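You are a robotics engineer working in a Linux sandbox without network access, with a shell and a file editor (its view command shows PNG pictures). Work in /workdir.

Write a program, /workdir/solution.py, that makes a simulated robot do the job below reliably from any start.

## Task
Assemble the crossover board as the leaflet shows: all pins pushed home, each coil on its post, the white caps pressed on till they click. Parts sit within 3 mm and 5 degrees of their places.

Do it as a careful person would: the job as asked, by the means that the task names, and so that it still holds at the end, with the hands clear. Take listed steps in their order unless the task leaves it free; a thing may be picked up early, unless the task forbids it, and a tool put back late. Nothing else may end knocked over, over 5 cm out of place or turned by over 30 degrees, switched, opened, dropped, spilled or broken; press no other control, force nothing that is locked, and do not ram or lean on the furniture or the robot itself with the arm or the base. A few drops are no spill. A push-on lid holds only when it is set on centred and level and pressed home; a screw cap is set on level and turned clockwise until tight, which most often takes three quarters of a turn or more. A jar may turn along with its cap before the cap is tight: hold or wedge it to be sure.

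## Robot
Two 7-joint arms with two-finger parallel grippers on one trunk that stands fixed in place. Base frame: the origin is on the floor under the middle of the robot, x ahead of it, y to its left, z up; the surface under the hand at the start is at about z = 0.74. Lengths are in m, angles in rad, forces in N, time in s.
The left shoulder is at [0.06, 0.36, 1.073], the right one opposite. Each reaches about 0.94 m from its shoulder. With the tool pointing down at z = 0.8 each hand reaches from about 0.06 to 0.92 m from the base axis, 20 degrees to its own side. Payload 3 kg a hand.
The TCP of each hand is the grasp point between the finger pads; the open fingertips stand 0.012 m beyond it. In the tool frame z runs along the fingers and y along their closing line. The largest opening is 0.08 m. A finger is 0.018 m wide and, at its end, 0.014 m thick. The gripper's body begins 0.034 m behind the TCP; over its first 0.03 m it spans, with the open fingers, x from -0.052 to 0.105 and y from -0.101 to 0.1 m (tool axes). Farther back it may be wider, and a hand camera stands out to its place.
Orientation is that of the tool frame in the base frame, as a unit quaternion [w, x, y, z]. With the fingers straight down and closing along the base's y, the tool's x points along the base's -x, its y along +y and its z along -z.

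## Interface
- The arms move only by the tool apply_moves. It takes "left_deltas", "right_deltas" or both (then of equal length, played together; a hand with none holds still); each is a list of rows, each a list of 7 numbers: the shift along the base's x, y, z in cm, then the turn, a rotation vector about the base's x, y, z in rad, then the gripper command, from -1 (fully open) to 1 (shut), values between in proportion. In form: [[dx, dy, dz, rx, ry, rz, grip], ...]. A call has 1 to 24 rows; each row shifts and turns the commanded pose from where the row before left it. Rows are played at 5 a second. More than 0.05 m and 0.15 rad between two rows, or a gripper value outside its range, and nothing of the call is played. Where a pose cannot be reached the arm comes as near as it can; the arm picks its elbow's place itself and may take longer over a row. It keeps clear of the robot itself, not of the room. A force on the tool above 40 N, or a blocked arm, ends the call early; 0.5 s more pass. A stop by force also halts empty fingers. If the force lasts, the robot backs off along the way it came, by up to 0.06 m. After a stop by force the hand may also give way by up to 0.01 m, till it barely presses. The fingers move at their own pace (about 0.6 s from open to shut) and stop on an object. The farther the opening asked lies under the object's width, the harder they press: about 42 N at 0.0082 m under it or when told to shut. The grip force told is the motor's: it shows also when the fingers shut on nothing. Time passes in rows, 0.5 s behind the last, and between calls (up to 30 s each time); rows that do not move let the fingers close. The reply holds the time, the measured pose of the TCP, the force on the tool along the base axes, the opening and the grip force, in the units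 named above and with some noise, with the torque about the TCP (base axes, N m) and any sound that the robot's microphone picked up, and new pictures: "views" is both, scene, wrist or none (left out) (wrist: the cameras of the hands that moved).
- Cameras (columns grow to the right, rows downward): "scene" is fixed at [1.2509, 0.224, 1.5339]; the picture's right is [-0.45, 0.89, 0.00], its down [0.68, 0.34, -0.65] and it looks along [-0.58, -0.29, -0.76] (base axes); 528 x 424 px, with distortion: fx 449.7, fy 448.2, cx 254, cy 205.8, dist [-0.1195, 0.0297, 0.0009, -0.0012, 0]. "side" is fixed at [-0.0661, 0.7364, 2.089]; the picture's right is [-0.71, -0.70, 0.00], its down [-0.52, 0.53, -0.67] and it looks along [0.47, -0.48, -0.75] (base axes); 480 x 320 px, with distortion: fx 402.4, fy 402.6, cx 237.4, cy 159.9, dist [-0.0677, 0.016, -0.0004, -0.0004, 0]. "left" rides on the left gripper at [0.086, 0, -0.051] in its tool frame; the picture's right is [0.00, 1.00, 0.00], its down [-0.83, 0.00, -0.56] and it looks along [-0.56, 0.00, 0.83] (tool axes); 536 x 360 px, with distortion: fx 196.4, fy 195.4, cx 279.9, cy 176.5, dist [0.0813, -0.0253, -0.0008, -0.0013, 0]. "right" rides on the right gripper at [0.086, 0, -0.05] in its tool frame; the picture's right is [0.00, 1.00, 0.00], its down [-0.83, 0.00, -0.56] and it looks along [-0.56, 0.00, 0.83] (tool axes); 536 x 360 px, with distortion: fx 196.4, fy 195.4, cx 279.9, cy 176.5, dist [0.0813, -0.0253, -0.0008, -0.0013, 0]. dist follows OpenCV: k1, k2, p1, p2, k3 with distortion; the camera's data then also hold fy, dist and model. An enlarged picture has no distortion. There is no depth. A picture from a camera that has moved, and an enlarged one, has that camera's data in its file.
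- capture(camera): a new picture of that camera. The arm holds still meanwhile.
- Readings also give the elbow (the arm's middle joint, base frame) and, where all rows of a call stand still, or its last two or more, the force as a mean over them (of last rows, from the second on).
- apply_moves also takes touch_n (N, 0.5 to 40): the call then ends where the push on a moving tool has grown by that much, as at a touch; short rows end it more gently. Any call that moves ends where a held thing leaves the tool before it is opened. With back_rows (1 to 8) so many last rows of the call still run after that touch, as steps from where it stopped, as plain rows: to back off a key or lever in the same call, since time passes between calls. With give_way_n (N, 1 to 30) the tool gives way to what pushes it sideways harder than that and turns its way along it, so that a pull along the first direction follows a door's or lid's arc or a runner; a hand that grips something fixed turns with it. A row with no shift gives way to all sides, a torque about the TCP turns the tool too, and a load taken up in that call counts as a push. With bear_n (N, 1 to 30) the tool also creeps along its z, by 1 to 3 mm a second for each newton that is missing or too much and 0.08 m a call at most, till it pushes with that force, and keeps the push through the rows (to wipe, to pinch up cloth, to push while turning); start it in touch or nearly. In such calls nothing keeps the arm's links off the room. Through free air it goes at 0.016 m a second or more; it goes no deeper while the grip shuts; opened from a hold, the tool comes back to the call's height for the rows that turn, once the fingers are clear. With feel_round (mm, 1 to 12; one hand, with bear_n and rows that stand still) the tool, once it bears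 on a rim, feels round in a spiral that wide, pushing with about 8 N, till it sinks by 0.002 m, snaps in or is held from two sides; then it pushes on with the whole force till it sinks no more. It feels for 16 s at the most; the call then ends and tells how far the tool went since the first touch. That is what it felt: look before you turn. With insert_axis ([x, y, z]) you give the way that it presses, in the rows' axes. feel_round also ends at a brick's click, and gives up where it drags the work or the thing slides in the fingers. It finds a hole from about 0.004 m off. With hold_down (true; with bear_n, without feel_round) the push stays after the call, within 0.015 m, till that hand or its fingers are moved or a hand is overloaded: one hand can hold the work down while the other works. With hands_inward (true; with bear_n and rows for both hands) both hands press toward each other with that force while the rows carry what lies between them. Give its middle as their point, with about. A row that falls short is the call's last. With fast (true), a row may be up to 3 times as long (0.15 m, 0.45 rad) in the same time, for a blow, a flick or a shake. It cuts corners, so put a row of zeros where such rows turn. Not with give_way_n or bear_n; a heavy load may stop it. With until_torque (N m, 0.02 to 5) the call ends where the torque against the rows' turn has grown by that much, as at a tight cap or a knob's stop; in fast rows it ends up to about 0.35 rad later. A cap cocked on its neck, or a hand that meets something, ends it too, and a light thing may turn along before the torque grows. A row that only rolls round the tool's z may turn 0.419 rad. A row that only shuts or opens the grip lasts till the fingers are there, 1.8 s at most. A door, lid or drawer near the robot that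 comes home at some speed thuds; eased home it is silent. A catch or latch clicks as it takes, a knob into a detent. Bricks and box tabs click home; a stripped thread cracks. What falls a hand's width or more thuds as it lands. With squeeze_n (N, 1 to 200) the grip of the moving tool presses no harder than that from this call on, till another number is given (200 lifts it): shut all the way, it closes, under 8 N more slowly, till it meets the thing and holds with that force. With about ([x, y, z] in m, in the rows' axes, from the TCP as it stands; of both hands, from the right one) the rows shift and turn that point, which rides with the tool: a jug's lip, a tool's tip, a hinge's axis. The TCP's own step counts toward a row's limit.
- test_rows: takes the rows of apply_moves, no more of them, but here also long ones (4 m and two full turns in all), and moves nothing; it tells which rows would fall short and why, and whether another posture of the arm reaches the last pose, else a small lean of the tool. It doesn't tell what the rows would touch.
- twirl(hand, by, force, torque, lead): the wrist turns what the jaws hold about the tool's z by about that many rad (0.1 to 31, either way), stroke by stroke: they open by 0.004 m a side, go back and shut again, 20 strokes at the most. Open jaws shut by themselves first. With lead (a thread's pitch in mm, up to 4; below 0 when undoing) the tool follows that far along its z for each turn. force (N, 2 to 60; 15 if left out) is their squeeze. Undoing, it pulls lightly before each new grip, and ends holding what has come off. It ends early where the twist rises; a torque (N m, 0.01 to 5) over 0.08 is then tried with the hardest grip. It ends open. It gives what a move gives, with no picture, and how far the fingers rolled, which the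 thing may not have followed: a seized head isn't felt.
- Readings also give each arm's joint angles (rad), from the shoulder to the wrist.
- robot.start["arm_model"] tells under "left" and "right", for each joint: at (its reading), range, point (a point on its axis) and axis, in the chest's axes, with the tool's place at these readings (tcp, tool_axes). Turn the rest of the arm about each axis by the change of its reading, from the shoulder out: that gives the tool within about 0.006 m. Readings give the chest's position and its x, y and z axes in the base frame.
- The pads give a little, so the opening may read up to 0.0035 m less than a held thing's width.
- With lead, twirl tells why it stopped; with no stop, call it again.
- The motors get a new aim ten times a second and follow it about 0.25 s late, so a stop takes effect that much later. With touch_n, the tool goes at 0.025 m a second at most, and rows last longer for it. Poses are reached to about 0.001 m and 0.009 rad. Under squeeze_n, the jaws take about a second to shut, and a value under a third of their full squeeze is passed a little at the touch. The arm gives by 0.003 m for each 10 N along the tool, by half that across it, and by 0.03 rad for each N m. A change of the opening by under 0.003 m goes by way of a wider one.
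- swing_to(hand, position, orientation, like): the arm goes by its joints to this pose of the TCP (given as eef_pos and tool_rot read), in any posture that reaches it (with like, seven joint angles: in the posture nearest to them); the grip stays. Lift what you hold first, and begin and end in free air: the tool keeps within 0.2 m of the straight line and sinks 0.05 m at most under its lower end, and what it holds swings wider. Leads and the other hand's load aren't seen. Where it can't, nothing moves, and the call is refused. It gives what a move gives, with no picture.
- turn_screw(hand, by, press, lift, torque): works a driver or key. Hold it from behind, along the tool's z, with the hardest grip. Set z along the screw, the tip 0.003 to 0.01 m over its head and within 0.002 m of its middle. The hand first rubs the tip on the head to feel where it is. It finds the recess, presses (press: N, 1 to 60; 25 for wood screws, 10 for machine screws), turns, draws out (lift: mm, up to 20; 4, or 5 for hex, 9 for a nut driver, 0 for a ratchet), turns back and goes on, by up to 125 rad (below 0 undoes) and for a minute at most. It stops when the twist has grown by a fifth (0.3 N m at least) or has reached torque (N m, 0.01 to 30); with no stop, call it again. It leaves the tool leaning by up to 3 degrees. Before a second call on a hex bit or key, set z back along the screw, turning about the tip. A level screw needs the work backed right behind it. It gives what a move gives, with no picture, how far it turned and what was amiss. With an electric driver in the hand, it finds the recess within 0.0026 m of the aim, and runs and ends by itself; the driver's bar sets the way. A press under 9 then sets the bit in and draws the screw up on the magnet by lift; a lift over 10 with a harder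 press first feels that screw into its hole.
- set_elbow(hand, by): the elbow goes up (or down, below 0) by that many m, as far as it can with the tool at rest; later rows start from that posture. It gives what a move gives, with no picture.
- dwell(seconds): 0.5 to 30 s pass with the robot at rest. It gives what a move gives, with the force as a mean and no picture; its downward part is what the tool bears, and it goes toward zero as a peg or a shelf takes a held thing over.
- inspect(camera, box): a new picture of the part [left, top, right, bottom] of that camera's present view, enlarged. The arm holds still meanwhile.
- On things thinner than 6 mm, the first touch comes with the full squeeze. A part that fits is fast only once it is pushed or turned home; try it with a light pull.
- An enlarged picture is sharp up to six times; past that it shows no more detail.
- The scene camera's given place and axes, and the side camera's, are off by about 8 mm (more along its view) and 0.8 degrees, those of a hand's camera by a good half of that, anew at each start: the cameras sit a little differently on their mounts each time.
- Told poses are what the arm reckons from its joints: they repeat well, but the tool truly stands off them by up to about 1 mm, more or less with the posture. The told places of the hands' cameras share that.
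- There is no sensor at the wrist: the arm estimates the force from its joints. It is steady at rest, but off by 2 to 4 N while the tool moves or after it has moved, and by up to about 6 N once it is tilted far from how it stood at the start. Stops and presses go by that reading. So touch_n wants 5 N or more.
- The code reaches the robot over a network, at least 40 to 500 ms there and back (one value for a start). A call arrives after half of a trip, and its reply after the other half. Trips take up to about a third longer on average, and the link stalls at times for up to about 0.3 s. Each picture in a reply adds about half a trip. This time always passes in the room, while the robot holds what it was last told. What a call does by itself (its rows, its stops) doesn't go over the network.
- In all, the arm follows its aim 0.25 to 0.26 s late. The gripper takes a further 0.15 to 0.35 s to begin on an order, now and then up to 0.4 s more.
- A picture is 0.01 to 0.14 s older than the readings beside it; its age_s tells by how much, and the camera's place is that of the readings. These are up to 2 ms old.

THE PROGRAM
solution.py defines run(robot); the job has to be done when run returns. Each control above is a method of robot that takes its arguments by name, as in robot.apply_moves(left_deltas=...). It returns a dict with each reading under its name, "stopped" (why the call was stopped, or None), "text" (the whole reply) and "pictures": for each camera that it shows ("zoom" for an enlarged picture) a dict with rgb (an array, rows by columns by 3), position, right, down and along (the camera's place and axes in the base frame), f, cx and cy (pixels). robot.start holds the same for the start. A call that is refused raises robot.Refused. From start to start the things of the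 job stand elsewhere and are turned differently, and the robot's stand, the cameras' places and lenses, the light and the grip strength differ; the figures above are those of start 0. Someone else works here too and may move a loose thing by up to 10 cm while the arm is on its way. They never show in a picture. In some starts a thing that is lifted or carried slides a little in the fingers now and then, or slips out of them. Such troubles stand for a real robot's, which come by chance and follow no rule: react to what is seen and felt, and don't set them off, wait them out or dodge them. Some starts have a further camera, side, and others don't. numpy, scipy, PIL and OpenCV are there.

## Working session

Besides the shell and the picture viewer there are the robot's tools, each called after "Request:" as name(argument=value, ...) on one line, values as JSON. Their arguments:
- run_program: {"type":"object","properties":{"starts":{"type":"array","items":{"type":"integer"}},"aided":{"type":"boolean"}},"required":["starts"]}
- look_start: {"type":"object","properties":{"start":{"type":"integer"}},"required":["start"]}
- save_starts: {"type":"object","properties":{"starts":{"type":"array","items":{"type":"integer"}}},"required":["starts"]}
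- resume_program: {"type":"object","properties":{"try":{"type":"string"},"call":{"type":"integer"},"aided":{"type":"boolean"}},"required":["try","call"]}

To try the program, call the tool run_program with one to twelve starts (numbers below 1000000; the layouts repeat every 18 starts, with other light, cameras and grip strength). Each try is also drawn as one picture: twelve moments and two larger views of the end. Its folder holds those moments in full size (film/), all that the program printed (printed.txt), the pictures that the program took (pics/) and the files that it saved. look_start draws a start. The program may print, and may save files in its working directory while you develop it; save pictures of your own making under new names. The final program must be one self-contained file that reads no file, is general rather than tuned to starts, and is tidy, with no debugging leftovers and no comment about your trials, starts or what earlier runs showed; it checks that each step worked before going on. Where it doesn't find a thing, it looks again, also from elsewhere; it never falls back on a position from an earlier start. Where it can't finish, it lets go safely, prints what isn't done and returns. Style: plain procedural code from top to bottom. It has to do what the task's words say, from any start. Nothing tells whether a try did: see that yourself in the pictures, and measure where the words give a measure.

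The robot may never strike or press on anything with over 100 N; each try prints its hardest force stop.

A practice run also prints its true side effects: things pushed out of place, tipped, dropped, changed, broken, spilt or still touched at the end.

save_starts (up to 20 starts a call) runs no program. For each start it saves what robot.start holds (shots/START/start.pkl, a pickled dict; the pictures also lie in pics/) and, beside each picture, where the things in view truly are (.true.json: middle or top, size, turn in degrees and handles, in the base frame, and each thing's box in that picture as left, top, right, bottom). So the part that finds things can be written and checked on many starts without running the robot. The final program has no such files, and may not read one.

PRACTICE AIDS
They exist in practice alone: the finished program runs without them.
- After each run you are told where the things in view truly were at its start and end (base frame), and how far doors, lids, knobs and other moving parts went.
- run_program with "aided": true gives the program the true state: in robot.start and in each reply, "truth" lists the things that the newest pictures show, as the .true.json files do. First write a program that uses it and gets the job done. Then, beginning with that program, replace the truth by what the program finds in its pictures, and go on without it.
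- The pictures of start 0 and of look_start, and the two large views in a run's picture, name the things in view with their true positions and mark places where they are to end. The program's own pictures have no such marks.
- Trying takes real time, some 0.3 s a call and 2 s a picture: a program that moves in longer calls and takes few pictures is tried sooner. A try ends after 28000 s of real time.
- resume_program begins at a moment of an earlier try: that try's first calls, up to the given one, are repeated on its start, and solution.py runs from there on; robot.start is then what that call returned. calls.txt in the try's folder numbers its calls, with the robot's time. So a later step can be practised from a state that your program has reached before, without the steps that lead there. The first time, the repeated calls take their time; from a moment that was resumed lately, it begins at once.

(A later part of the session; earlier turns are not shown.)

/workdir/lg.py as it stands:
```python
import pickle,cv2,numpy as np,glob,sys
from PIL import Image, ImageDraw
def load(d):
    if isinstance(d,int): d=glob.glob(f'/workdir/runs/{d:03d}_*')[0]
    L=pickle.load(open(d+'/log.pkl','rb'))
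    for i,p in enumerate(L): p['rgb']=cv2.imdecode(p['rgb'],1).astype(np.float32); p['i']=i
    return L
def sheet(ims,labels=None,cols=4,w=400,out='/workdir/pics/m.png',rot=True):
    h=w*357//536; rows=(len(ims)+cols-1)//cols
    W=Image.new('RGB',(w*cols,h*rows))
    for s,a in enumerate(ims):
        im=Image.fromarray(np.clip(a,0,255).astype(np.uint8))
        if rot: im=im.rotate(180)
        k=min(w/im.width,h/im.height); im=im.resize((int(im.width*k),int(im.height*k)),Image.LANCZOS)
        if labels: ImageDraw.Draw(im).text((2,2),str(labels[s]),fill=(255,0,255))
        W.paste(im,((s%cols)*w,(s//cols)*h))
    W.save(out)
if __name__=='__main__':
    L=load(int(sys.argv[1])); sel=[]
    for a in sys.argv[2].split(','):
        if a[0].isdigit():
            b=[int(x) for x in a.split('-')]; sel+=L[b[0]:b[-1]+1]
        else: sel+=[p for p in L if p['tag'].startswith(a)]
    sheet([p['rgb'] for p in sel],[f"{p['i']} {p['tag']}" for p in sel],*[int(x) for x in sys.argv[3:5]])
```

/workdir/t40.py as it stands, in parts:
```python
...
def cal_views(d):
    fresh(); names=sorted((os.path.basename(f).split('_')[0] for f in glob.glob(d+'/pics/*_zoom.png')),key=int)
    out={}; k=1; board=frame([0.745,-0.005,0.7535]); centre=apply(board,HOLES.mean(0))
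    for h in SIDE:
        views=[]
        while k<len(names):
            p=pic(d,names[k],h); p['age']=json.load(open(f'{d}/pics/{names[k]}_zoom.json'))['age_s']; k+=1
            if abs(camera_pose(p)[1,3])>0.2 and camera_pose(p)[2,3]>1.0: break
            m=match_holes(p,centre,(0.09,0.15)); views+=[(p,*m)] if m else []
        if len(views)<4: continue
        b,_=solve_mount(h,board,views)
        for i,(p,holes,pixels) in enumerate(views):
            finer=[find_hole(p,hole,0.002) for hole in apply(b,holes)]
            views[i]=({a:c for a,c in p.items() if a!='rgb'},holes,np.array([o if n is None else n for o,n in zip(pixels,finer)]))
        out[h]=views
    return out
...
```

Request:
run_program(starts=[338,339,340,341,342,343,344,345,346,347,348,349])

```text
start 338: the program ran to its end; ended at 632 s after 461 calls; force stops 0; side effects: none; picture: runs/039_start338/film.png
truly, at the start (base frame, m): large coil middle [0.838, 0.213, 0.751], turned -82.0 degrees; small coil middle [0.724, 0.282, 0.751], turned -81.0 degrees; medium coil middle [0.595, 0.135, 0.751], turned -91.0 degrees; white resistor middle [0.717, -0.213, 0.76], turned -112.0 degrees; green resistor middle [0.734, -0.302, 0.76], turned -112.0 degrees; white resistor middle [0.688, -0.283, 0.76], turned -112.0 degrees; red capacitor middle [0.856, -0.27, 0.768], turned -112.0 degrees; yellow capacitor middle [0.763, -0.232, 0.765], turned -112.0 degrees; blue capacitor middle [0.827, -0.34, 0.769], turned -112.0 degrees; yellow capacitor middle [0.781, -0.321, 0.765], turned -112.0 degrees; orange connector middle [0.809, -0.251, 0.761], turned -112.0 degrees; coil cap middle [0.626, 0.188, 0.746], turned -70.0 degrees; coil cap middle [0.609, 0.276,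 0.746], turned -68.0 degrees; coil cap middle [0.672, 0.373, 0.746], turned -109.0 degrees; kitting block middle [0.772, -0.277, 0.748], turned -112.0 degrees; crossover board middle [0.745, -0.005, 0.764], turned -90.0 degrees
truly, at the end (base frame, m): large coil middle [0.791, 0.085, 0.764], turned -144.0 degrees; small coil middle [0.791, -0.005, 0.764], turned -66.0 degrees; medium coil middle [0.791, -0.096, 0.764], turned -76.0 degrees; white resistor middle [0.736, -0.095, 0.758], turned -90.0 degrees; green resistor middle [0.736, -0.005, 0.757], turned -90.0 degrees; white resistor middle [0.736, 0.085, 0.758], turned -90.0 degrees; red capacitor middle [0.69, 0.093, 0.766], turned -90.0 degrees; yellow capacitor middle [0.69, 0.041, 0.762], turned -90.0 degrees; blue capacitor middle [0.69, -0.003, 0.767], turned -90.0 degrees; yellow capacitor middle [0.69, -0.047, 0.762], turned -90.0 degrees; orange connector middle [0.69, -0.102, 0.759], turned -90.0 degrees; coil cap middle [0.791, -0.005, 0.782], turned -71.0 degrees; coil cap middle [0.791, -0.095, 0.782], turned 5.0 degrees; coil cap middle [0.791, 0.085, 0.782], turned -124.0 degrees; kitting block middle [0.772, -0.277, 0.748], turned -112.0 degrees

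start 339: the program ran to its end; ended at 655 s after 423 calls; force stops 0; side effects: none; picture: runs/039_start339/film.png
truly, at the start (base frame, m): large coil middle [0.853, 0.207, 0.751], turned -120.0 degrees; small coil middle [0.781, 0.349, 0.751], turned -56.0 degrees; medium coil middle [0.589, 0.084, 0.751], turned -64.0 degrees; white resistor middle [0.653, -0.265, 0.76], turned -98.0 degrees; green resistor middle [0.692, -0.347, 0.76], turned -98.0 degrees; white resistor middle [0.643, -0.34, 0.76], turned -98.0 degrees; red capacitor middle [0.802, -0.285, 0.768], turned -98.0 degrees; yellow capacitor middle [0.703, -0.272, 0.765], turned -98.0 degrees; blue capacitor middle [0.792, -0.361, 0.769], turned -98.0 degrees; yellow capacitor middle [0.742, -0.354, 0.765], turned -98.0 degrees; orange connector middle [0.752, -0.279, 0.761], turned -98.0 degrees; coil cap middle [0.684, 0.247, 0.746], turned -97.0 degrees; coil cap middle [0.594, 0.266, 0.746], turned -56.0 degrees; coil cap middle [0.753, 0.291, 0.746], turned -58.0 degrees; kitting block middle [0.722, -0.313, 0.748], turned -98.0 degrees; crossover board middle [0.745, -0.005, 0.764], turned -90.0 degrees
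truly, at the end (base frame, m): large coil middle [0.791, 0.085, 0.764], turned -135.0 degrees; small coil middle [0.791, -0.005, 0.764], turned -41.0 degrees; medium coil middle [0.791, -0.095, 0.764], turned -49.0 degrees; white resistor middle [0.736, -0.095, 0.758], turned -90.0 degrees; green resistor middle [0.736, -0.005, 0.758], turned -90.0 degrees; white resistor middle [0.736, 0.085, 0.757], turned -90.0 degrees; red capacitor middle [0.69, 0.092, 0.766], turned -90.0 degrees; yellow capacitor middle [0.69, 0.041, 0.762], turned -90.0 degrees; blue capacitor middle [0.69, -0.002, 0.767], turned -90.0 degrees; yellow capacitor middle [0.69, -0.046, 0.762], turned -90.0 degrees; orange connector middle [0.69, -0.101, 0.759], turned -90.0 degrees; coil cap middle [0.791, -0.005, 0.782], turned -97.0 degrees; coil cap middle [0.791, -0.095, 0.782], turned -55.0 degrees; coil cap middle [0.791, 0.085, 0.782], turned -72.0 degrees; kitting block middle [0.722, -0.313, 0.748], turned -98.0 degrees

start 340: the program ran to its end; ended at 647 s after 439 calls; force stops 0; side effects: none; picture: runs/039_start340/film.png
truly, at the start (base frame, m): large coil middle [0.859, 0.2, 0.751], turned -94.0 degrees; small coil middle [0.723, 0.343, 0.751], turned -62.0 degrees; medium coil middle [0.713, 0.193, 0.751], turned -91.0 degrees; white resistor middle [0.648, -0.263, 0.76], turned -95.0 degrees; green resistor middle [0.691, -0.343, 0.76], turned -95.0 degrees; white resistor middle [0.641, -0.339, 0.76], turned -95.0 degrees; red capacitor middle [0.797, -0.276, 0.768], turned -95.0 degrees; yellow capacitor middle [0.698, -0.268, 0.765], turned -95.0 degrees; blue capacitor middle [0.791, -0.352, 0.769], turned -95.0 degrees; yellow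 capacitor middle [0.741, -0.348, 0.765], turned -95.0 degrees; orange connector middle [0.748, -0.272, 0.761], turned -95.0 degrees; coil cap middle [0.56, 0.212, 0.746], turned -121.0 degrees; coil cap middle [0.606, 0.258, 0.746], turned -85.0 degrees; coil cap middle [0.619, 0.302, 0.746], turned -129.0 degrees; kitting block middle [0.719, -0.308, 0.748], turned -95.0 degrees; crossover board middle [0.745, -0.005, 0.764], turned -90.0 degrees
truly, at the end (base frame, m): large coil middle [0.792, 0.086, 0.764], turned -94.0 degrees; small coil middle [0.791, -0.005, 0.764], turned -61.0 degrees; medium coil middle [0.792, -0.095, 0.764], turned -76.0 degrees; white resistor middle [0.737, -0.095, 0.758], turned -90.0 degrees; green resistor middle [0.737, -0.005, 0.758], turned -90.0 degrees; white resistor middle [0.736, 0.085, 0.758], turned -90.0 degrees; red capacitor middle [0.69, 0.093, 0.766], turned -90.0 degrees; yellow capacitor middle [0.691, 0.041, 0.762], turned -90.0 degrees; blue capacitor middle [0.691, -0.002, 0.767], turned -90.0 degrees; yellow capacitor middle [0.691, -0.046, 0.762], turned -90.0 degrees; orange connector middle [0.691, -0.101, 0.758], turned -90.0 degrees; coil cap middle [0.792, -0.095, 0.782], turned -106.0 degrees; coil cap middle [0.792, -0.005, 0.782], turned -84.0 degrees; coil cap middle [0.791, 0.085, 0.782], turned -143.0 degrees; kitting block middle [0.72, -0.308, 0.748], turned -95.0 degrees

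start 341: the program ran to its end; ended at 693 s after 507 calls; force stops 0; side effects: none; picture: runs/039_start341/film.png
truly, at the start (base frame, m): large coil middle [0.869, 0.187, 0.751], turned -84.0 degrees; small coil middle [0.734, 0.35, 0.751], turned -96.0 degrees; medium coil middle [0.776, 0.206, 0.751], turned -84.0 degrees; white resistor middle [0.605, -0.313, 0.76], turned -66.0 degrees; green resistor middle [0.681, -0.363, 0.76], turned -66.0 degrees; white resistor middle [0.636, -0.383, 0.76], turned -66.0 degrees; red capacitor middle [0.743, -0.253, 0.768], turned -66.0 degrees; yellow capacitor middle [0.651, -0.293, 0.765], turned -66.0 degrees; blue capacitor middle [0.773, -0.323, 0.769], turned -66.0 degrees; yellow capacitor middle [0.727, -0.343, 0.765], turned -66.0 degrees; orange connector middle [0.697, -0.273, 0.761], turned -66.0 degrees; coil cap middle [0.706, 0.222, 0.746], turned -94.0 degrees; coil cap middle [0.559, 0.264, 0.746], turned -71.0 degrees; coil cap middle [0.551, 0.326, 0.746], turned -90.0 degrees; kitting block middle [0.689, -0.318, 0.748], turned -66.0 degrees; crossover board middle [0.745, -0.005, 0.764], turned -90.0 degrees
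truly, at the end (base frame, m): large coil middle [0.792, 0.086, 0.764], turned -88.0 degrees; small coil middle [0.791, -0.005, 0.764], turned -80.0 degrees; medium coil middle [0.791, -0.094, 0.764], turned -159.0 degrees; white resistor middle [0.737, 0.085, 0.757], turned -90.0 degrees; green resistor middle [0.737, -0.005, 0.758], turned -90.0 degrees; white resistor middle [0.737, -0.095, 0.757], turned -90.0 degrees; red capacitor middle [0.691, 0.093, 0.766], turned -90.0 degrees; yellow capacitor middle [0.691, 0.041, 0.762], turned -90.0 degrees; blue capacitor middle [0.691, -0.002, 0.767], turned -90.0 degrees; yellow capacitor middle [0.691, -0.046, 0.762], turned -90.0 degrees; orange connector middle [0.691, -0.101, 0.759], turned -90.0 degrees; coil cap middle [0.792, 0.085, 0.782], turned -109.0 degrees; coil cap middle [0.792, -0.005, 0.782], turned -71.0 degrees; coil cap middle [0.792, -0.095, 0.782], turned -89.0 degrees; kitting block middle [0.689, -0.318, 0.748], turned -66.0 degrees

start 342: the program ran to its end; ended at 596 s after 441 calls; force stops 0; side effects: none; picture: runs/039_start342/film.png
truly, at the start (base frame, m): large coil middle [0.831, 0.256, 0.751], turned -77.0 degrees; small coil middle [0.746, 0.33, 0.751], turned -83.0 degrees; medium coil middle [0.741, 0.218, 0.751], turned -68.0 degrees; white resistor middle [0.721, -0.272, 0.76], turned -92.0 degrees; green resistor middle [0.768, -0.35, 0.76], turned -92.0 degrees; white resistor middle [0.718, -0.348, 0.76], turned -92.0 degrees; red capacitor middle [0.871, -0.278, 0.768], turned -92.0 degrees; yellow capacitor middle [0.771, -0.274, 0.765], turned -92.0 degrees; blue capacitor middle [0.868, -0.354, 0.769], turned -92.0 degrees; yellow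 capacitor middle [0.818, -0.352, 0.765], turned -92.0 degrees; orange connector middle [0.821, -0.276, 0.761], turned -92.0 degrees; coil cap middle [0.587, 0.205, 0.746], turned -94.0 degrees; coil cap middle [0.632, 0.242, 0.746], turned -91.0 degrees; coil cap middle [0.623, 0.294, 0.746], turned -69.0 degrees; kitting block middle [0.795, -0.313, 0.748], turned -92.0 degrees; crossover board middle [0.745, -0.005, 0.764], turned -90.0 degrees
truly, at the end (base frame, m): large coil middle [0.792, 0.085, 0.764], turned -92.0 degrees; small coil middle [0.791, -0.005, 0.764], turned -68.0 degrees; medium coil middle [0.792, -0.095, 0.764], turned 127.0 degrees; white resistor middle [0.736, -0.095, 0.758], turned -90.0 degrees; green resistor middle [0.736, -0.005, 0.757], turned -90.0 degrees; white resistor middle [0.736, 0.085, 0.758], turned -90.0 degrees; red capacitor middle [0.69, 0.093, 0.766], turned -90.0 degrees; yellow capacitor middle [0.69, 0.041, 0.762], turned -90.0 degrees; blue capacitor middle [0.69, -0.002, 0.767], turned -90.0 degrees; yellow capacitor middle [0.69, -0.046, 0.762], turned -90.0 degrees; orange connector middle [0.69, -0.101, 0.758], turned -90.0 degrees; coil cap middle [0.791, -0.095, 0.782], turned -110.0 degrees; coil cap middle [0.791, 0.085, 0.782], turned -105.0 degrees; coil cap middle [0.791, -0.005, 0.782], turned -70.0 degrees; kitting block middle [0.794, -0.313, 0.748], turned -92.0 degrees

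start 343: the program ran to its end; ended at 665 s after 446 calls; force stops 0; side effects: none; picture: runs/039_start343/film.png
truly, at the start (base frame, m): large coil middle [0.88, 0.195, 0.751], turned -99.0 degrees; small coil middle [0.838, 0.28, 0.751], turned -69.0 degrees; medium coil middle [0.744, 0.221, 0.751], turned -120.0 degrees; white resistor middle [0.644, -0.275, 0.76], turned -82.0 degrees; green resistor middle [0.705, -0.343, 0.76], turned -82.0 degrees; white resistor middle [0.655, -0.351, 0.76], turned -82.0 degrees; red capacitor middle [0.793, -0.254, 0.768], turned -82.0 degrees; yellow capacitor middle [0.694, -0.268, 0.765], turned -82.0 degrees; blue capacitor middle [0.804, -0.329, 0.769], turned -82.0 degrees; yellow capacitor middle [0.754, -0.336, 0.765], turned -82.0 degrees; orange connector middle [0.743, -0.261, 0.761], turned -82.0 degrees; coil cap middle [0.599, 0.123, 0.746], turned -68.0 degrees; coil cap middle [0.751, 0.327, 0.746], turned -71.0 degrees; coil cap middle [0.596, 0.212, 0.746], turned -88.0 degrees; kitting block middle [0.724, -0.302, 0.748], turned -82.0 degrees; crossover board middle [0.745, -0.005, 0.764], turned -90.0 degrees
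truly, at the end (base frame, m): large coil middle [0.792, 0.085, 0.764], turned -159.0 degrees; small coil middle [0.791, -0.005, 0.764], turned -54.0 degrees; medium coil middle [0.792, -0.096, 0.764], turned 75.0 degrees; white resistor middle [0.736, 0.085, 0.758], turned -90.0 degrees; green resistor middle [0.736, -0.005, 0.758], turned -90.0 degrees; white resistor middle [0.736, -0.095, 0.758], turned -90.0 degrees; red capacitor middle [0.69, 0.093, 0.766], turned -90.0 degrees; yellow capacitor middle [0.69, 0.04, 0.762], turned -90.0 degrees; blue capacitor middle [0.69, -0.003, 0.767], turned -90.0 degrees; yellow capacitor middle [0.69, -0.046, 0.762], turned -90.0 degrees; orange connector middle [0.69, -0.101, 0.759], turned -90.0 degrees; coil cap middle [0.791, -0.005, 0.782], turned -68.0 degrees; coil cap middle [0.791, 0.085, 0.782], turned -87.0 degrees; coil cap middle [0.791, -0.095, 0.782], turned -87.0 degrees; kitting block middle [0.724, -0.302, 0.748], turned -82.0 degrees

start 344: the program ran to its end; ended at 693 s after 434 calls; force stops 0; side effects: none; picture: runs/039_start344/film.png
truly, at the start (base frame, m): large coil middle [0.837, 0.192, 0.751], turned -92.0 degrees; small coil middle [0.789, 0.291, 0.751], turned -83.0 degrees; medium coil middle [0.716, 0.201, 0.751], turned -81.0 degrees; white resistor middle [0.617, -0.242, 0.76], turned -112.0 degrees; green resistor middle [0.635, -0.332, 0.76], turned -112.0 degrees; white resistor middle [0.588, -0.313, 0.76], turned -112.0 degrees; red capacitor middle [0.756, -0.299, 0.768], turned -112.0 degrees; yellow capacitor middle [0.663, -0.261, 0.765], turned -112.0 degrees; blue capacitor middle [0.727, -0.369, 0.769], turned -112.0 degrees; yellow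 capacitor middle [0.681, -0.35, 0.765], turned -112.0 degrees; orange connector middle [0.709, -0.28, 0.761], turned -112.0 degrees; coil cap middle [0.557, 0.204, 0.746], turned -98.0 degrees; coil cap middle [0.61, 0.228, 0.746], turned -111.0 degrees; coil cap middle [0.658, 0.216, 0.746], turned -124.0 degrees; kitting block middle [0.672, -0.306, 0.748], turned -112.0 degrees; crossover board middle [0.745, -0.005, 0.764], turned -90.0 degrees
truly, at the end (base frame, m): large coil middle [0.793, 0.086, 0.764], turned -90.0 degrees; small coil middle [0.793, -0.004, 0.764], turned -84.0 degrees; medium coil middle [0.793, -0.094, 0.764], turned 130.0 degrees; white resistor middle [0.737, -0.094, 0.757], turned -90.0 degrees; green resistor middle [0.737, -0.004, 0.758], turned -90.0 degrees; white resistor middle [0.737, 0.086, 0.757], turned -90.0 degrees; red capacitor middle [0.691, 0.094, 0.765], turned -90.0 degrees; yellow capacitor middle [0.691, 0.042, 0.762], turned -90.0 degrees; blue capacitor middle [0.691, -0.001, 0.766], turned -90.0 degrees; yellow capacitor middle [0.691, -0.045, 0.762], turned -90.0 degrees; orange connector middle [0.691, -0.1, 0.759], turned -90.0 degrees; coil cap middle [0.792, -0.094, 0.782], turned -128.0 degrees; coil cap middle [0.792, -0.004, 0.782], turned -110.0 degrees; coil cap middle [0.792, 0.086, 0.782], turned -139.0 degrees; kitting block middle [0.671, -0.305, 0.748], turned -112.0 degrees

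start 345: the program ran to its end; ended at 662 s after 489 calls; force stops 0; side effects: none; picture: runs/039_start345/film.png
truly, at the start (base frame, m): large coil middle [0.812, 0.211, 0.751], turned -79.0 degrees; small coil middle [0.707, 0.193, 0.751], turned -54.0 degrees; medium coil middle [0.602, 0.15, 0.751], turned -108.0 degrees; white resistor middle [0.652, -0.218, 0.76], turned -127.0 degrees; green resistor middle [0.646, -0.309, 0.76], turned -127.0 degrees; white resistor middle [0.606, -0.279, 0.76], turned -127.0 degrees; red capacitor middle [0.771, -0.309, 0.768], turned -127.0 degrees; yellow capacitor middle [0.692, -0.248, 0.765], turned -127.0 degrees; blue capacitor middle [0.726, -0.369, 0.769], turned -127.0 degrees; yellow capacitor middle [0.686, -0.339, 0.765], turned -127.0 degrees; orange connector middle [0.731, -0.279, 0.761], turned -127.0 degrees; coil cap middle [0.724, 0.247, 0.746], turned -61.0 degrees; coil cap middle [0.582, 0.25, 0.746], turned -109.0 degrees; coil cap middle [0.634, 0.274, 0.746], turned -83.0 degrees; crossover board middle [0.745, -0.005, 0.764], turned -90.0 degrees; kitting block middle [0.689, -0.294, 0.748], turned -127.0 degrees
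truly, at the end (base frame, m): large coil middle [0.791, 0.086, 0.764], turned 151.0 degrees; small coil middle [0.791, -0.004, 0.764], turned -40.0 degrees; medium coil middle [0.792, -0.095, 0.764], turned -68.0 degrees; white resistor middle [0.737, -0.095, 0.758], turned -90.0 degrees; green resistor middle [0.736, -0.005, 0.758], turned -90.0 degrees; white resistor middle [0.736, 0.085, 0.757], turned -90.0 degrees; red capacitor middle [0.69, 0.093, 0.766], turned -90.0 degrees; yellow capacitor middle [0.691, -0.046, 0.762], turned -90.0 degrees; blue capacitor middle [0.69, -0.002, 0.766], turned -90.0 degrees; yellow capacitor middle [0.69, 0.041, 0.762], turned -90.0 degrees; orange connector middle [0.691, -0.101, 0.759], turned -90.0 degrees; coil cap middle [0.791, 0.085, 0.782], turned -76.0 degrees; coil cap middle [0.792, -0.095, 0.782], turned -109.0 degrees; coil cap middle [0.791, -0.005, 0.782], turned -80.0 degrees; kitting block middle [0.689, -0.294, 0.748], turned -127.0 degrees

start 346: the program ran to its end; ended at 587 s after 403 calls; force stops 0; side effects: none; picture: runs/039_start346/film.png
truly, at the start (base frame, m): large coil middle [0.824, 0.218, 0.751], turned -118.0 degrees; small coil middle [0.804, 0.323, 0.751], turned -80.0 degrees; medium coil middle [0.59, 0.119, 0.751], turned -120.0 degrees; white resistor middle [0.686, -0.284, 0.76], turned -74.0 degrees; green resistor middle [0.755, -0.344, 0.76], turned -74.0 degrees; white resistor middle [0.707, -0.357, 0.76], turned -74.0 degrees; red capacitor middle [0.83, -0.243, 0.768], turned -74.0 degrees; yellow capacitor middle [0.734, -0.271, 0.765], turned -74.0 degrees; blue capacitor middle [0.851, -0.316, 0.769], turned -74.0 degrees; yellow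 capacitor middle [0.803, -0.33, 0.765], turned -74.0 degrees; orange connector middle [0.782, -0.257, 0.761], turned -74.0 degrees; coil cap middle [0.743, 0.246, 0.746], turned -53.0 degrees; coil cap middle [0.674, 0.252, 0.746], turned -60.0 degrees; coil cap middle [0.691, 0.19, 0.746], turned -60.0 degrees; kitting block middle [0.769, -0.3, 0.748], turned -74.0 degrees; crossover board middle [0.745, -0.005, 0.764], turned -90.0 degrees
truly, at the end (base frame, m): large coil middle [0.792, 0.084, 0.764], turned 166.0 degrees; small coil middle [0.791, -0.005, 0.764], turned -80.0 degrees; medium coil middle [0.791, -0.095, 0.764], turned -105.0 degrees; white resistor middle [0.736, 0.085, 0.758], turned -90.0 degrees; green resistor middle [0.736, -0.005, 0.758], turned -90.0 degrees; white resistor middle [0.737, -0.095, 0.758], turned -90.0 degrees; red capacitor middle [0.69, 0.093, 0.766], turned -90.0 degrees; yellow capacitor middle [0.69, 0.041, 0.762], turned -90.0 degrees; blue capacitor middle [0.69, -0.002, 0.767], turned -90.0 degrees; yellow capacitor middle [0.69, -0.046, 0.762], turned -90.0 degrees; orange connector middle [0.691, -0.101, 0.759], turned -90.0 degrees; coil cap middle [0.791, 0.085, 0.782], turned -68.0 degrees; coil cap middle [0.792, -0.095, 0.782], turned -45.0 degrees; coil cap middle [0.791, -0.005, 0.782], turned -74.0 degrees; kitting block middle [0.769, -0.3, 0.748], turned -74.0 degrees

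start 347: the program ran to its end; ended at 643 s after 457 calls; force stops 0; side effects: none; picture: runs/039_start347/film.png
truly, at the start (base frame, m): large coil middle [0.823, 0.217, 0.751], turned -122.0 degrees; small coil middle [0.771, 0.35, 0.751], turned -54.0 degrees; medium coil middle [0.696, 0.201, 0.751], turned -79.0 degrees; white resistor middle [0.722, -0.271, 0.76], turned -79.0 degrees; green resistor middle [0.786, -0.336, 0.76], turned -79.0 degrees; white resistor middle [0.737, -0.345, 0.76], turned -79.0 degrees; red capacitor middle [0.869, -0.241, 0.768], turned -79.0 degrees; yellow capacitor middle [0.771, -0.261, 0.765], turned -79.0 degrees; blue capacitor middle [0.884, -0.316, 0.769], turned -79.0 degrees; yellow capacitor middle [0.835, -0.326, 0.765], turned -79.0 degrees; orange connector middle [0.82, -0.251, 0.761], turned -79.0 degrees; coil cap middle [0.591, 0.147, 0.746], turned -97.0 degrees; coil cap middle [0.746, 0.287, 0.746], turned -117.0 degrees; coil cap middle [0.678, 0.364, 0.746], turned -113.0 degrees; kitting block middle [0.803, -0.293, 0.748], turned -79.0 degrees; crossover board middle [0.745, -0.005, 0.764], turned -90.0 degrees
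truly, at the end (base frame, m): large coil middle [0.791, 0.086, 0.764], turned 163.0 degrees; small coil middle [0.791, -0.004, 0.764], turned -40.0 degrees; medium coil middle [0.791, -0.095, 0.764], turned -65.0 degrees; white resistor middle [0.736, 0.085, 0.758], turned -90.0 degrees; green resistor middle [0.736, -0.005, 0.757], turned -90.0 degrees; white resistor middle [0.737, -0.095, 0.757], turned -90.0 degrees; red capacitor middle [0.69, 0.093, 0.766], turned -90.0 degrees; yellow capacitor middle [0.69, 0.041, 0.762], turned -90.0 degrees; blue capacitor middle [0.69, -0.002, 0.767], turned -90.0 degrees; yellow capacitor middle [0.69, -0.046, 0.762], turned -90.0 degrees; orange connector middle [0.691, -0.101, 0.758], turned -90.0 degrees; coil cap middle [0.792, -0.095, 0.782], turned -82.0 degrees; coil cap middle [0.791, 0.085, 0.782], turned -133.0 degrees; coil cap middle [0.791, -0.005, 0.782], turned -113.0 degrees; kitting block middle [0.803, -0.293, 0.748], turned -79.0 degrees

start 348: the program ran to its end; ended at 767 s after 453 calls; force stops 0; side effects: none; picture: runs/039_start348/film.png
truly, at the start (base frame, m): large coil middle [0.877, 0.2, 0.751], turned -65.0 degrees; small coil middle [0.581, 0.182, 0.751], turned -90.0 degrees; medium coil middle [0.696, 0.185, 0.751], turned -107.0 degrees; white resistor middle [0.587, -0.233, 0.76], turned -96.0 degrees; green resistor middle [0.629, -0.314, 0.76], turned -96.0 degrees; white resistor middle [0.58, -0.309, 0.76], turned -96.0 degrees; red capacitor middle [0.736, -0.248, 0.768], turned -96.0 degrees; yellow capacitor middle [0.637, -0.238, 0.765], turned -96.0 degrees; blue capacitor middle [0.729, -0.324, 0.769], turned -96.0 degrees; yellow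 capacitor middle [0.679, -0.319, 0.765], turned -96.0 degrees; orange connector middle [0.686, -0.243, 0.761], turned -96.0 degrees; coil cap middle [0.607, 0.084, 0.746], turned -93.0 degrees; coil cap middle [0.682, 0.3, 0.746], turned -96.0 degrees; coil cap middle [0.769, 0.304, 0.746], turned -117.0 degrees; kitting block middle [0.658, -0.278, 0.748], turned -96.0 degrees; crossover board middle [0.745, -0.005, 0.764], turned -90.0 degrees
truly, at the end (base frame, m): large coil middle [0.791, 0.086, 0.764], turned -96.0 degrees; small coil middle [0.791, -0.005, 0.764], turned -75.0 degrees; medium coil middle [0.791, -0.095, 0.764], turned -92.0 degrees; white resistor middle [0.736, -0.095, 0.758], turned -90.0 degrees; green resistor middle [0.736, -0.005, 0.757], turned -90.0 degrees; white resistor middle [0.736, 0.085, 0.758], turned -90.0 degrees; red capacitor middle [0.69, 0.093, 0.765], turned -90.0 degrees; yellow capacitor middle [0.69, 0.041, 0.762], turned -90.0 degrees; blue capacitor middle [0.69, -0.002, 0.767], turned -90.0 degrees; yellow capacitor middle [0.69, -0.046, 0.762], turned -90.0 degrees; orange connector middle [0.69, -0.101, 0.759], turned -90.0 degrees; coil cap middle [0.791, -0.095, 0.782], turned -141.0 degrees; coil cap middle [0.791, -0.005, 0.782], turned -95.0 degrees; coil cap middle [0.791, 0.085, 0.782], turned -133.0 degrees; kitting block middle [0.658, -0.278, 0.748], turned -96.0 degrees

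start 349: the program ran to its end; ended at 626 s after 444 calls; force stops 0; side effects: none; picture: runs/039_start349/film.png
truly, at the start (base frame, m): large coil middle [0.853, 0.192, 0.751], turned -104.0 degrees; small coil middle [0.773, 0.322, 0.751], turned -86.0 degrees; medium coil middle [0.685, 0.216, 0.751], turned -93.0 degrees; white resistor middle [0.71, -0.277, 0.76], turned -67.0 degrees; green resistor middle [0.786, -0.328, 0.76], turned -67.0 degrees; white resistor middle [0.74, -0.347, 0.76], turned -67.0 degrees; red capacitor middle [0.848, -0.219, 0.768], turned -67.0 degrees; yellow capacitor middle [0.756, -0.258, 0.765], turned -67.0 degrees; blue capacitor middle [0.878, -0.289, 0.769], turned -67.0 degrees; yellow capacitor middle [0.832, -0.308, 0.765], turned -67.0 degrees; orange connector middle [0.802, -0.238, 0.761], turned -67.0 degrees; coil cap middle [0.591, 0.09, 0.746], turned -86.0 degrees; coil cap middle [0.624, 0.237, 0.746], turned -79.0 degrees; coil cap middle [0.75, 0.177, 0.746], turned -64.0 degrees; crossover board middle [0.745, -0.005, 0.764], turned -90.0 degrees; kitting block middle [0.794, -0.283, 0.748], turned -67.0 degrees
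truly, at the end (base frame, m): large coil middle [0.791, 0.085, 0.764], turned -104.0 degrees; small coil middle [0.791, -0.004, 0.764], turned -72.0 degrees; medium coil middle [0.792, -0.095, 0.764], turned 103.0 degrees; white resistor middle [0.736, 0.085, 0.758], turned -90.0 degrees; green resistor middle [0.737, -0.005, 0.758], turned -90.0 degrees; white resistor middle [0.737, -0.095, 0.758], turned -90.0 degrees; red capacitor middle [0.69, 0.093, 0.766], turned -90.0 degrees; yellow capacitor middle [0.691, 0.041, 0.762], turned -90.0 degrees; blue capacitor middle [0.691, -0.002, 0.767], turned -90.0 degrees; yellow capacitor middle [0.691, -0.046, 0.762], turned -90.0 degrees; orange connector middle [0.691, -0.101, 0.759], turned -90.0 degrees; coil cap middle [0.792, -0.005, 0.782], turned -85.0 degrees; coil cap middle [0.792, -0.095, 0.782], turned -80.0 degrees; coil cap middle [0.791, 0.085, 0.782], turned -78.0 degrees; kitting block middle [0.794, -0.283, 0.748], turned -67.0 degrees
```

```bash
cd /workdir && for d in runs/039_*; do echo -n "$d $(ls $d/pics | grep -c zoom.png) printed:$(wc -c < $d/printed.txt) "; python - $d <<'E'
import sys,glob,json,os
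d=sys.argv[1]; fs=sorted(glob.glob(d+'/pics/*_zoom.json'),key=lambda f:int(os.path.basename(f).split('_')[0]))
s=''; groups=[]; cur=[]
for f in fs[18:]:
    j=json.load(open(f)); p=j['position']; n=os.path.basename(f).split('_')[0]
    survey=p[2]>1.02 and abs(p[1])>0.2
    if survey and cur: groups.append(cur); cur=[]
    cur.append(n)
groups.append(cur)
print(len(groups),[g for g in groups if len(g)!=3])
E
done
```

```text
runs/039_start338 73 printed:0 14 [['298', '308', '316', '319'], ['330', '337', '343', '349'], ['357', '365', '374', '379', '382', '386', '390', '397', '401'], ['407', '417', '423', '427', '430', '434', '438', '448']]
runs/039_start339 63 printed:0 14 [['296', '307', '312', '320'], ['331', '339', '346', '352'], ['360', '367', '376', '379']]
runs/039_start340 63 printed:0 14 [['306', '321', '331', '337'], ['353', '360', '366', '370'], ['378', '386', '392', '395']]
runs/039_start341 74 printed:0 14 [['310', '315', '328', '334'], ['346', '353', '360', '363'], ['371', '380', '385', '389', '392', '397', '407', '424', '437', '442', '445', '449', '456', '463', '470']]
runs/039_start342 63 printed:0 14 [['310', '315', '334', '339'], ['350', '358', '365', '370'], ['378', '384', '391', '396']]
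runs/039_start343 68 printed:0 14 [['300', '305', '322', '325'], ['336', '343', '349', '353'], ['362', '370', '375', '379', '383', '387', '393', '404', '409']]
runs/039_start344 63 printed:0 14 [['306', '321', '336', '341'], ['354', '361', '367', '373'], ['381', '389', '394', '398']]
runs/039_start345 73 printed:0 14 [['320', '331', '335', '339', '343', '347', '355', '361', '369'], ['379', '385', '391', '396'], ['404', '412', '420', '424', '427', '432', '436', '443', '448']]
runs/039_start346 63 printed:0 14 [['294', '305', '312', '315'], ['326', '333', '338', '343'], ['351', '357', '363', '366']]
runs/039_start347 69 printed:0 14 [['200', '207', '210', '215', '220', '227'], ['241', '248', '251', '255', '259', '264'], ['335', '349', '355', '359'], ['372', '380', '389', '395'], ['403', '409', '416', '420']]
runs/039_start348 68 printed:0 14 [['297', '311', '320', '326'], ['341', '348', '355', '360'], ['368', '377', '386', '390'], ['399', '409', '415', '419', '422', '426', '436', '442']]
runs/039_start349 63 printed:0 14 [['322', '327', '345', '349'], ['360', '367', '374', '377'], ['385', '393', '399', '403']]
```

View /workdir/runs/039_start341/film.png

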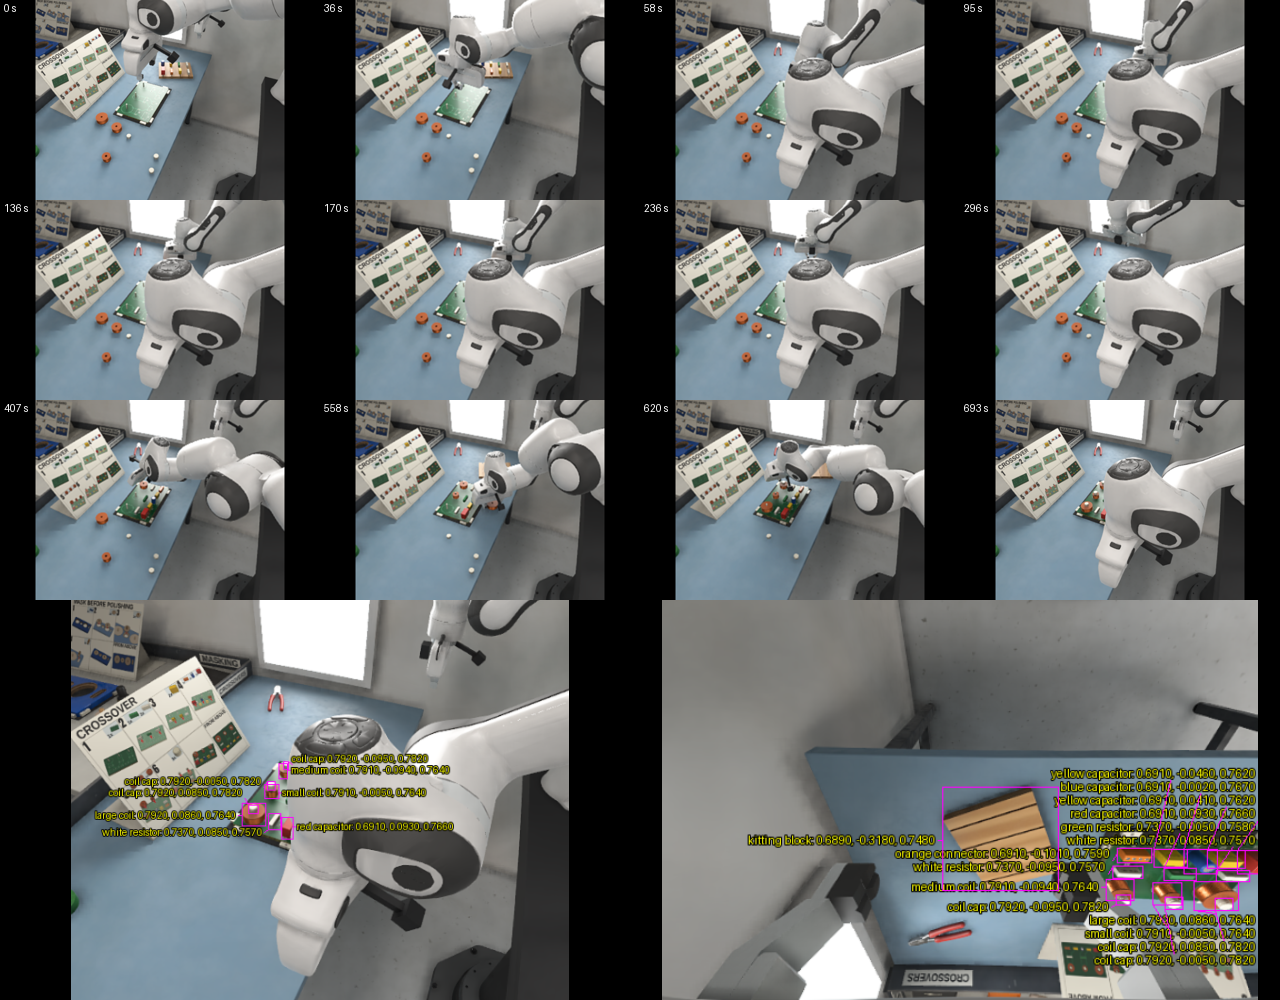

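```bash
cd /workdir && python - <<'E'
import lg,glob,numpy as np
from PIL import Image
S={338:[357,365,374,379,382,390,397,401],341:[371,380,385,389,407,424,437,456],343:[362,370,375,379,383,393,404,409],345:[404,412,420,424,427,436,443,448]}
ims=[];names=[]
for s,ns in S.items():
    for n in ns:
        ims.append(np.array(Image.open(f'runs/039_start{s}/pics/{n}_zoom.png').convert('RGB'))); names.append(f'{s}:{n}')
lg.sheet(ims,names,8,250)
E
```

```text
(no output)
```

View /workdir/pics/m.png

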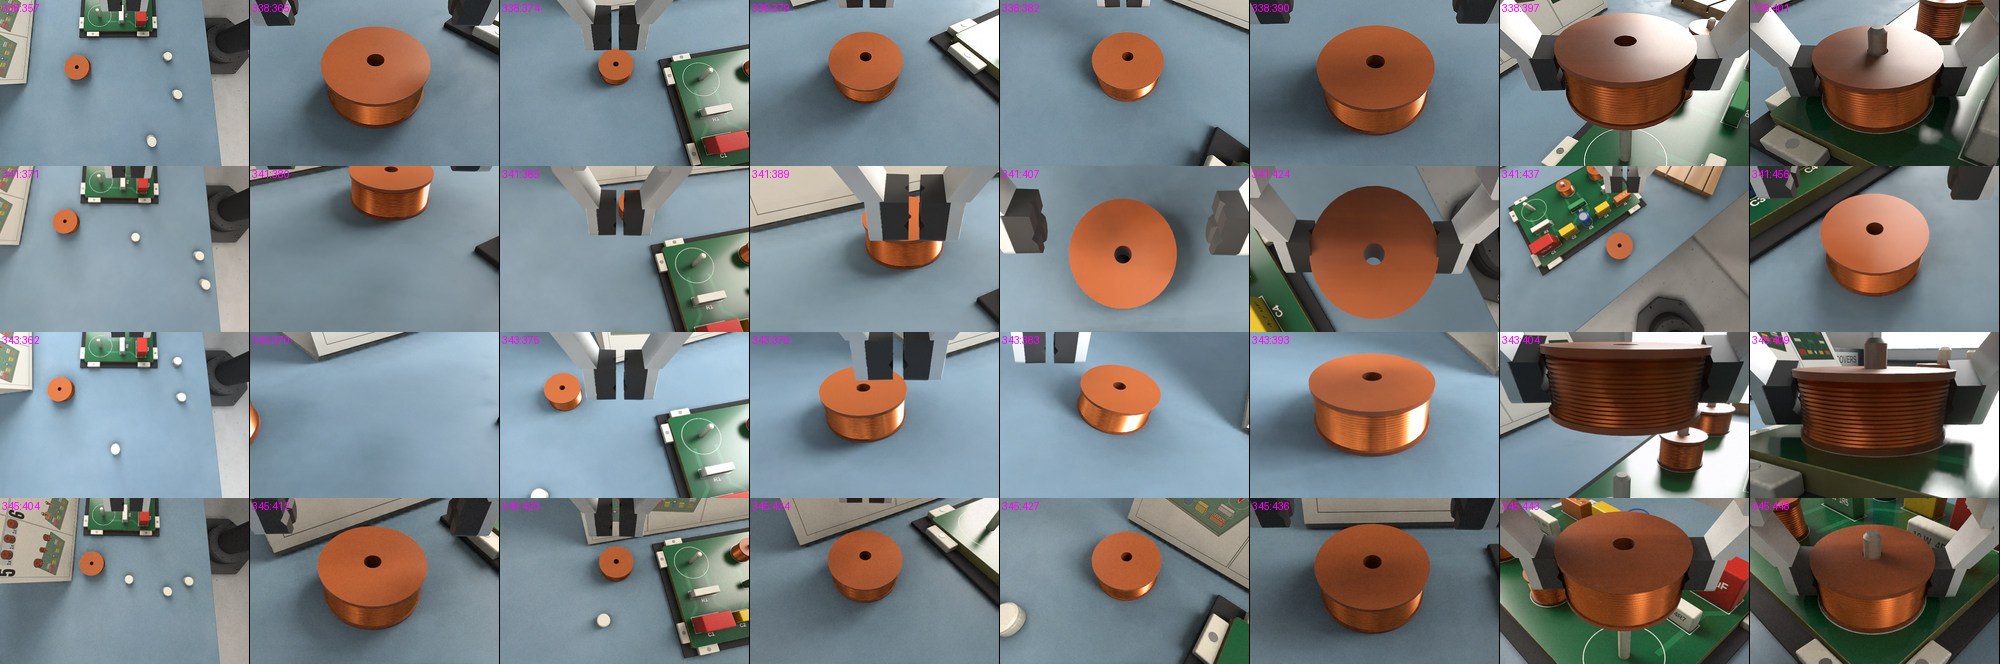

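```bash
cd /workdir && python - <<'E'
import lg,glob,numpy as np,os
from PIL import Image
S={338:[407,417,423,427,430,434,438,448],345:[320,331,335,339,343,355,361,369],347:[200,207,210,220,241,248,259,264],348:[399,409,415,419,422,426,436,442]}
ims=[];names=[]
for s,ns in S.items():
    for n in ns:
        ims.append(np.array(Image.open(f'runs/039_start{s}/pics/{n}_zoom.png').convert('RGB'))); names.append(f'{s}:{n}')
lg.sheet(ims,names,8,250)
for s,(a,b) in [(338,(365,374)),(345,(412,420)),(338,(417,423)),(348,(409,415))]:
    d=f'runs/039_start{s}'
    zs=sorted(int(os.path.basename(f).split('_')[0]) for f in glob.glob(d+'/pics/*_zoom.png'))
    calls=open(d+'/calls.txt').read().split('\n'); ins=[i for i,l in enumerate(calls) if 'inspect' in l]
    print(s,calls[ins[zs.index(a)]:ins[zs.index(b)]+1])
E
```

```text
338 ['321 440.1 s inspect', '322 443.1 s apply_moves', '323 444.9 s apply_moves', '324 446.9 s apply_moves', '325 448.9 s apply_moves', '326 449.7 s apply_moves', '327 451.7 s apply_moves', '328 452.7 s apply_moves', '329 453.9 s apply_moves', '330 454.0 s inspect']
345 ['367 496.8 s inspect', '368 499.8 s apply_moves', '369 501.6 s apply_moves', '370 503.6 s apply_moves', '371 505.5 s apply_moves', '372 506.2 s apply_moves', '373 508.2 s apply_moves', '374 509.5 s apply_moves', '375 509.6 s inspect']
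338 ['370 509.9 s inspect', '371 511.5 s apply_moves', '372 512.4 s apply_moves', '373 513.4 s apply_moves', '374 514.4 s apply_moves', '375 515.8 s apply_moves', '376 515.9 s inspect']
348 ['361 604.5 s inspect', '362 609.2 s apply_moves', '363 611.3 s apply_moves', '364 613.0 s apply_moves', '365 614.5 s apply_moves', '366 614.9 s inspect']
```

View /workdir/pics/m.png

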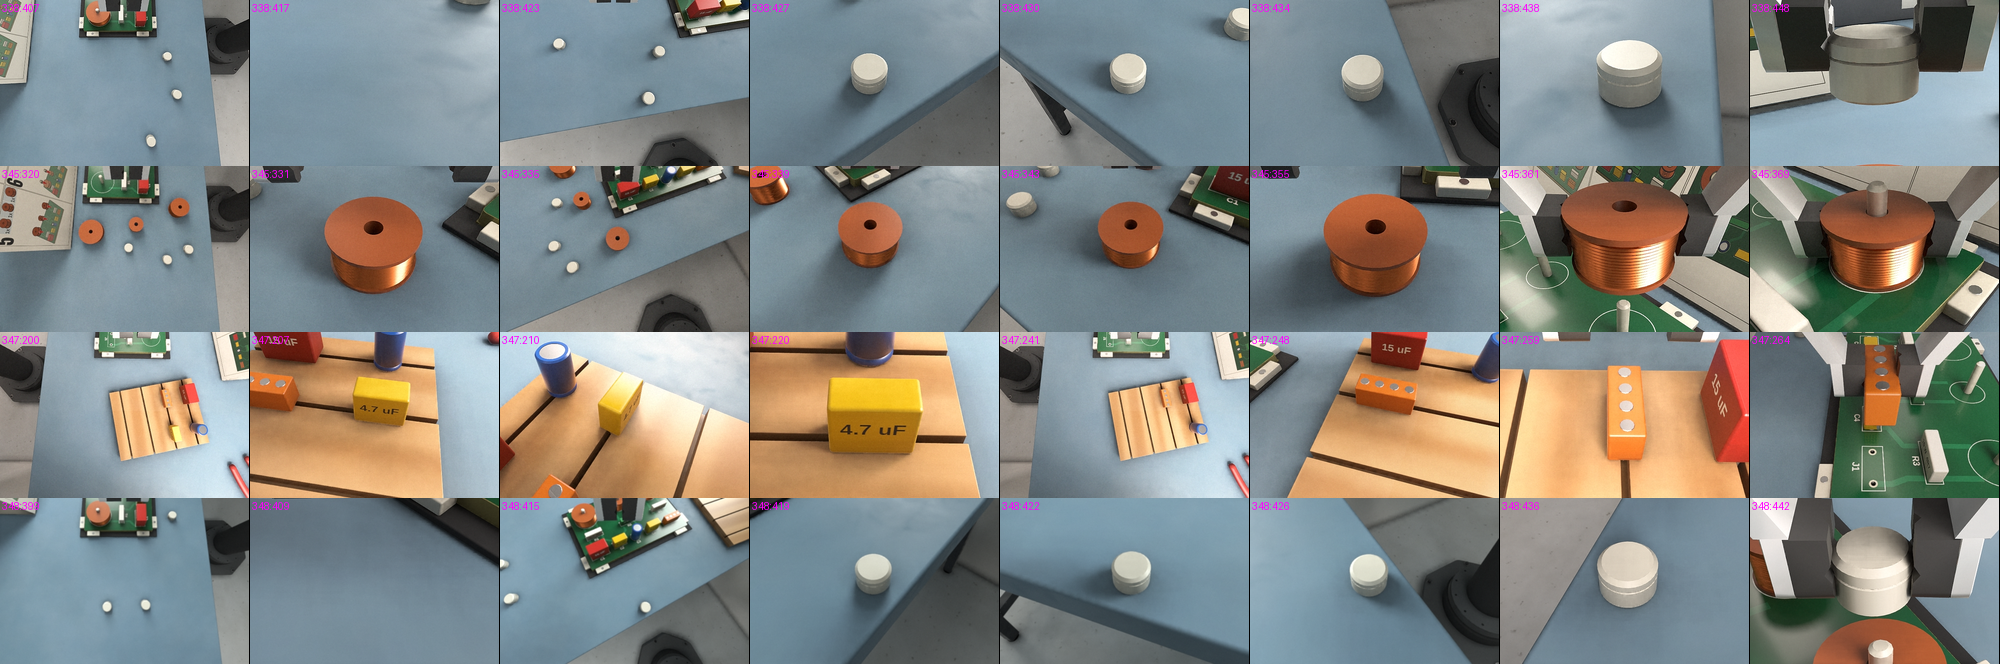

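```bash
cd /workdir && cat > solution.py <<'E'
def run(robot):
    print([l[:300] for l in robot.start["text"].split("\n") if not l.startswith(("right", "chest"))])
E
```

```text
(no output)
```

Request:
resume_program(try="039_start338", call=324)

```text
start 338: the program ran to its end; ended at 447 s after 0 calls; force stops 0; side effects: none; picture: runs/040_start338/film.png
truly, at the start (base frame, m): large coil middle [0.838, 0.213, 0.751], turned -82.0 degrees; small coil middle [0.724, 0.282, 0.751], turned -81.0 degrees; medium coil middle [0.595, 0.135, 0.751], turned -91.0 degrees; white resistor middle [0.717, -0.213, 0.76], turned -112.0 degrees; green resistor middle [0.734, -0.302, 0.76], turned -112.0 degrees; white resistor middle [0.688, -0.283, 0.76], turned -112.0 degrees; red capacitor middle [0.856, -0.27, 0.768], turned -112.0 degrees; yellow capacitor middle [0.763, -0.232, 0.765], turned -112.0 degrees; blue capacitor middle [0.827, -0.34, 0.769], turned -112.0 degrees; yellow capacitor middle [0.781, -0.321, 0.765], turned -112.0 degrees; orange connector middle [0.809, -0.251, 0.761], turned -112.0 degrees; coil cap middle [0.626, 0.188, 0.746], turned -70.0 degrees; coil cap middle [0.609, 0.276, 0.746], turned -68.0 degrees; coil cap middle [0.672, 0.373, 0.746], turned -109.0 degrees; kitting block middle [0.772, -0.277, 0.748], turned -112.0 degrees; crossover board middle [0.745, -0.005, 0.764], turned -90.0 degrees
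truly, at the end (base frame, m): large coil middle [0.838, 0.214, 0.751], turned -83.0 degrees; small coil middle [0.791, -0.005, 0.764], turned -66.0 degrees; medium coil middle [0.791, -0.096, 0.764], turned -76.0 degrees; white resistor middle [0.736, -0.095, 0.758], turned -90.0 degrees; green resistor middle [0.736, -0.005, 0.757], turned -90.0 degrees; white resistor middle [0.736, 0.085, 0.758], turned -90.0 degrees; red capacitor middle [0.69, 0.092, 0.766], turned -90.0 degrees; yellow capacitor middle [0.69, 0.041, 0.762], turned -90.0 degrees; blue capacitor middle [0.69, -0.003, 0.767], turned -90.0 degrees; yellow capacitor middle [0.69, -0.047, 0.762], turned -90.0 degrees; orange connector middle [0.69, -0.102, 0.759], turned -90.0 degrees; coil cap middle [0.626, 0.188, 0.746], turned -70.0 degrees; coil cap middle [0.609, 0.276, 0.746], turned -68.0 degrees; coil cap middle [0.672, 0.373, 0.746], turned -109.0 degrees; crossover board middle [0.744, -0.006, 0.764], turned -90.0 degrees; leaflet middle [1.062, 0.041, 0.873], turned -89.0 degrees
['time: 446.9', 'left_eef_pos: [0.8376, 0.2142, 0.8199]', 'left_tool_rot: [0.029, 0.383, 0.923, -0.007]', 'left_contact_force: [-1.1, -0.1, 1.0]', 'left_moment: [0.04, -0.2, 0.0]', 'left_finger_gap: 0.0', 'left_gripper_force: 29.7', 'left_joint angles: [0.185, 1.098, -0.009, 1.0, 0.042, 0.99, -0.628]', 'left_elbow: [0.374, 0.3018, 1.1432]', "left joints allow a turn about the tool's z of: [3.316, -2.967]", 'stopped in row 6 (left hand): the held thing left the tool; the commanded pose is now the measured one']
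```

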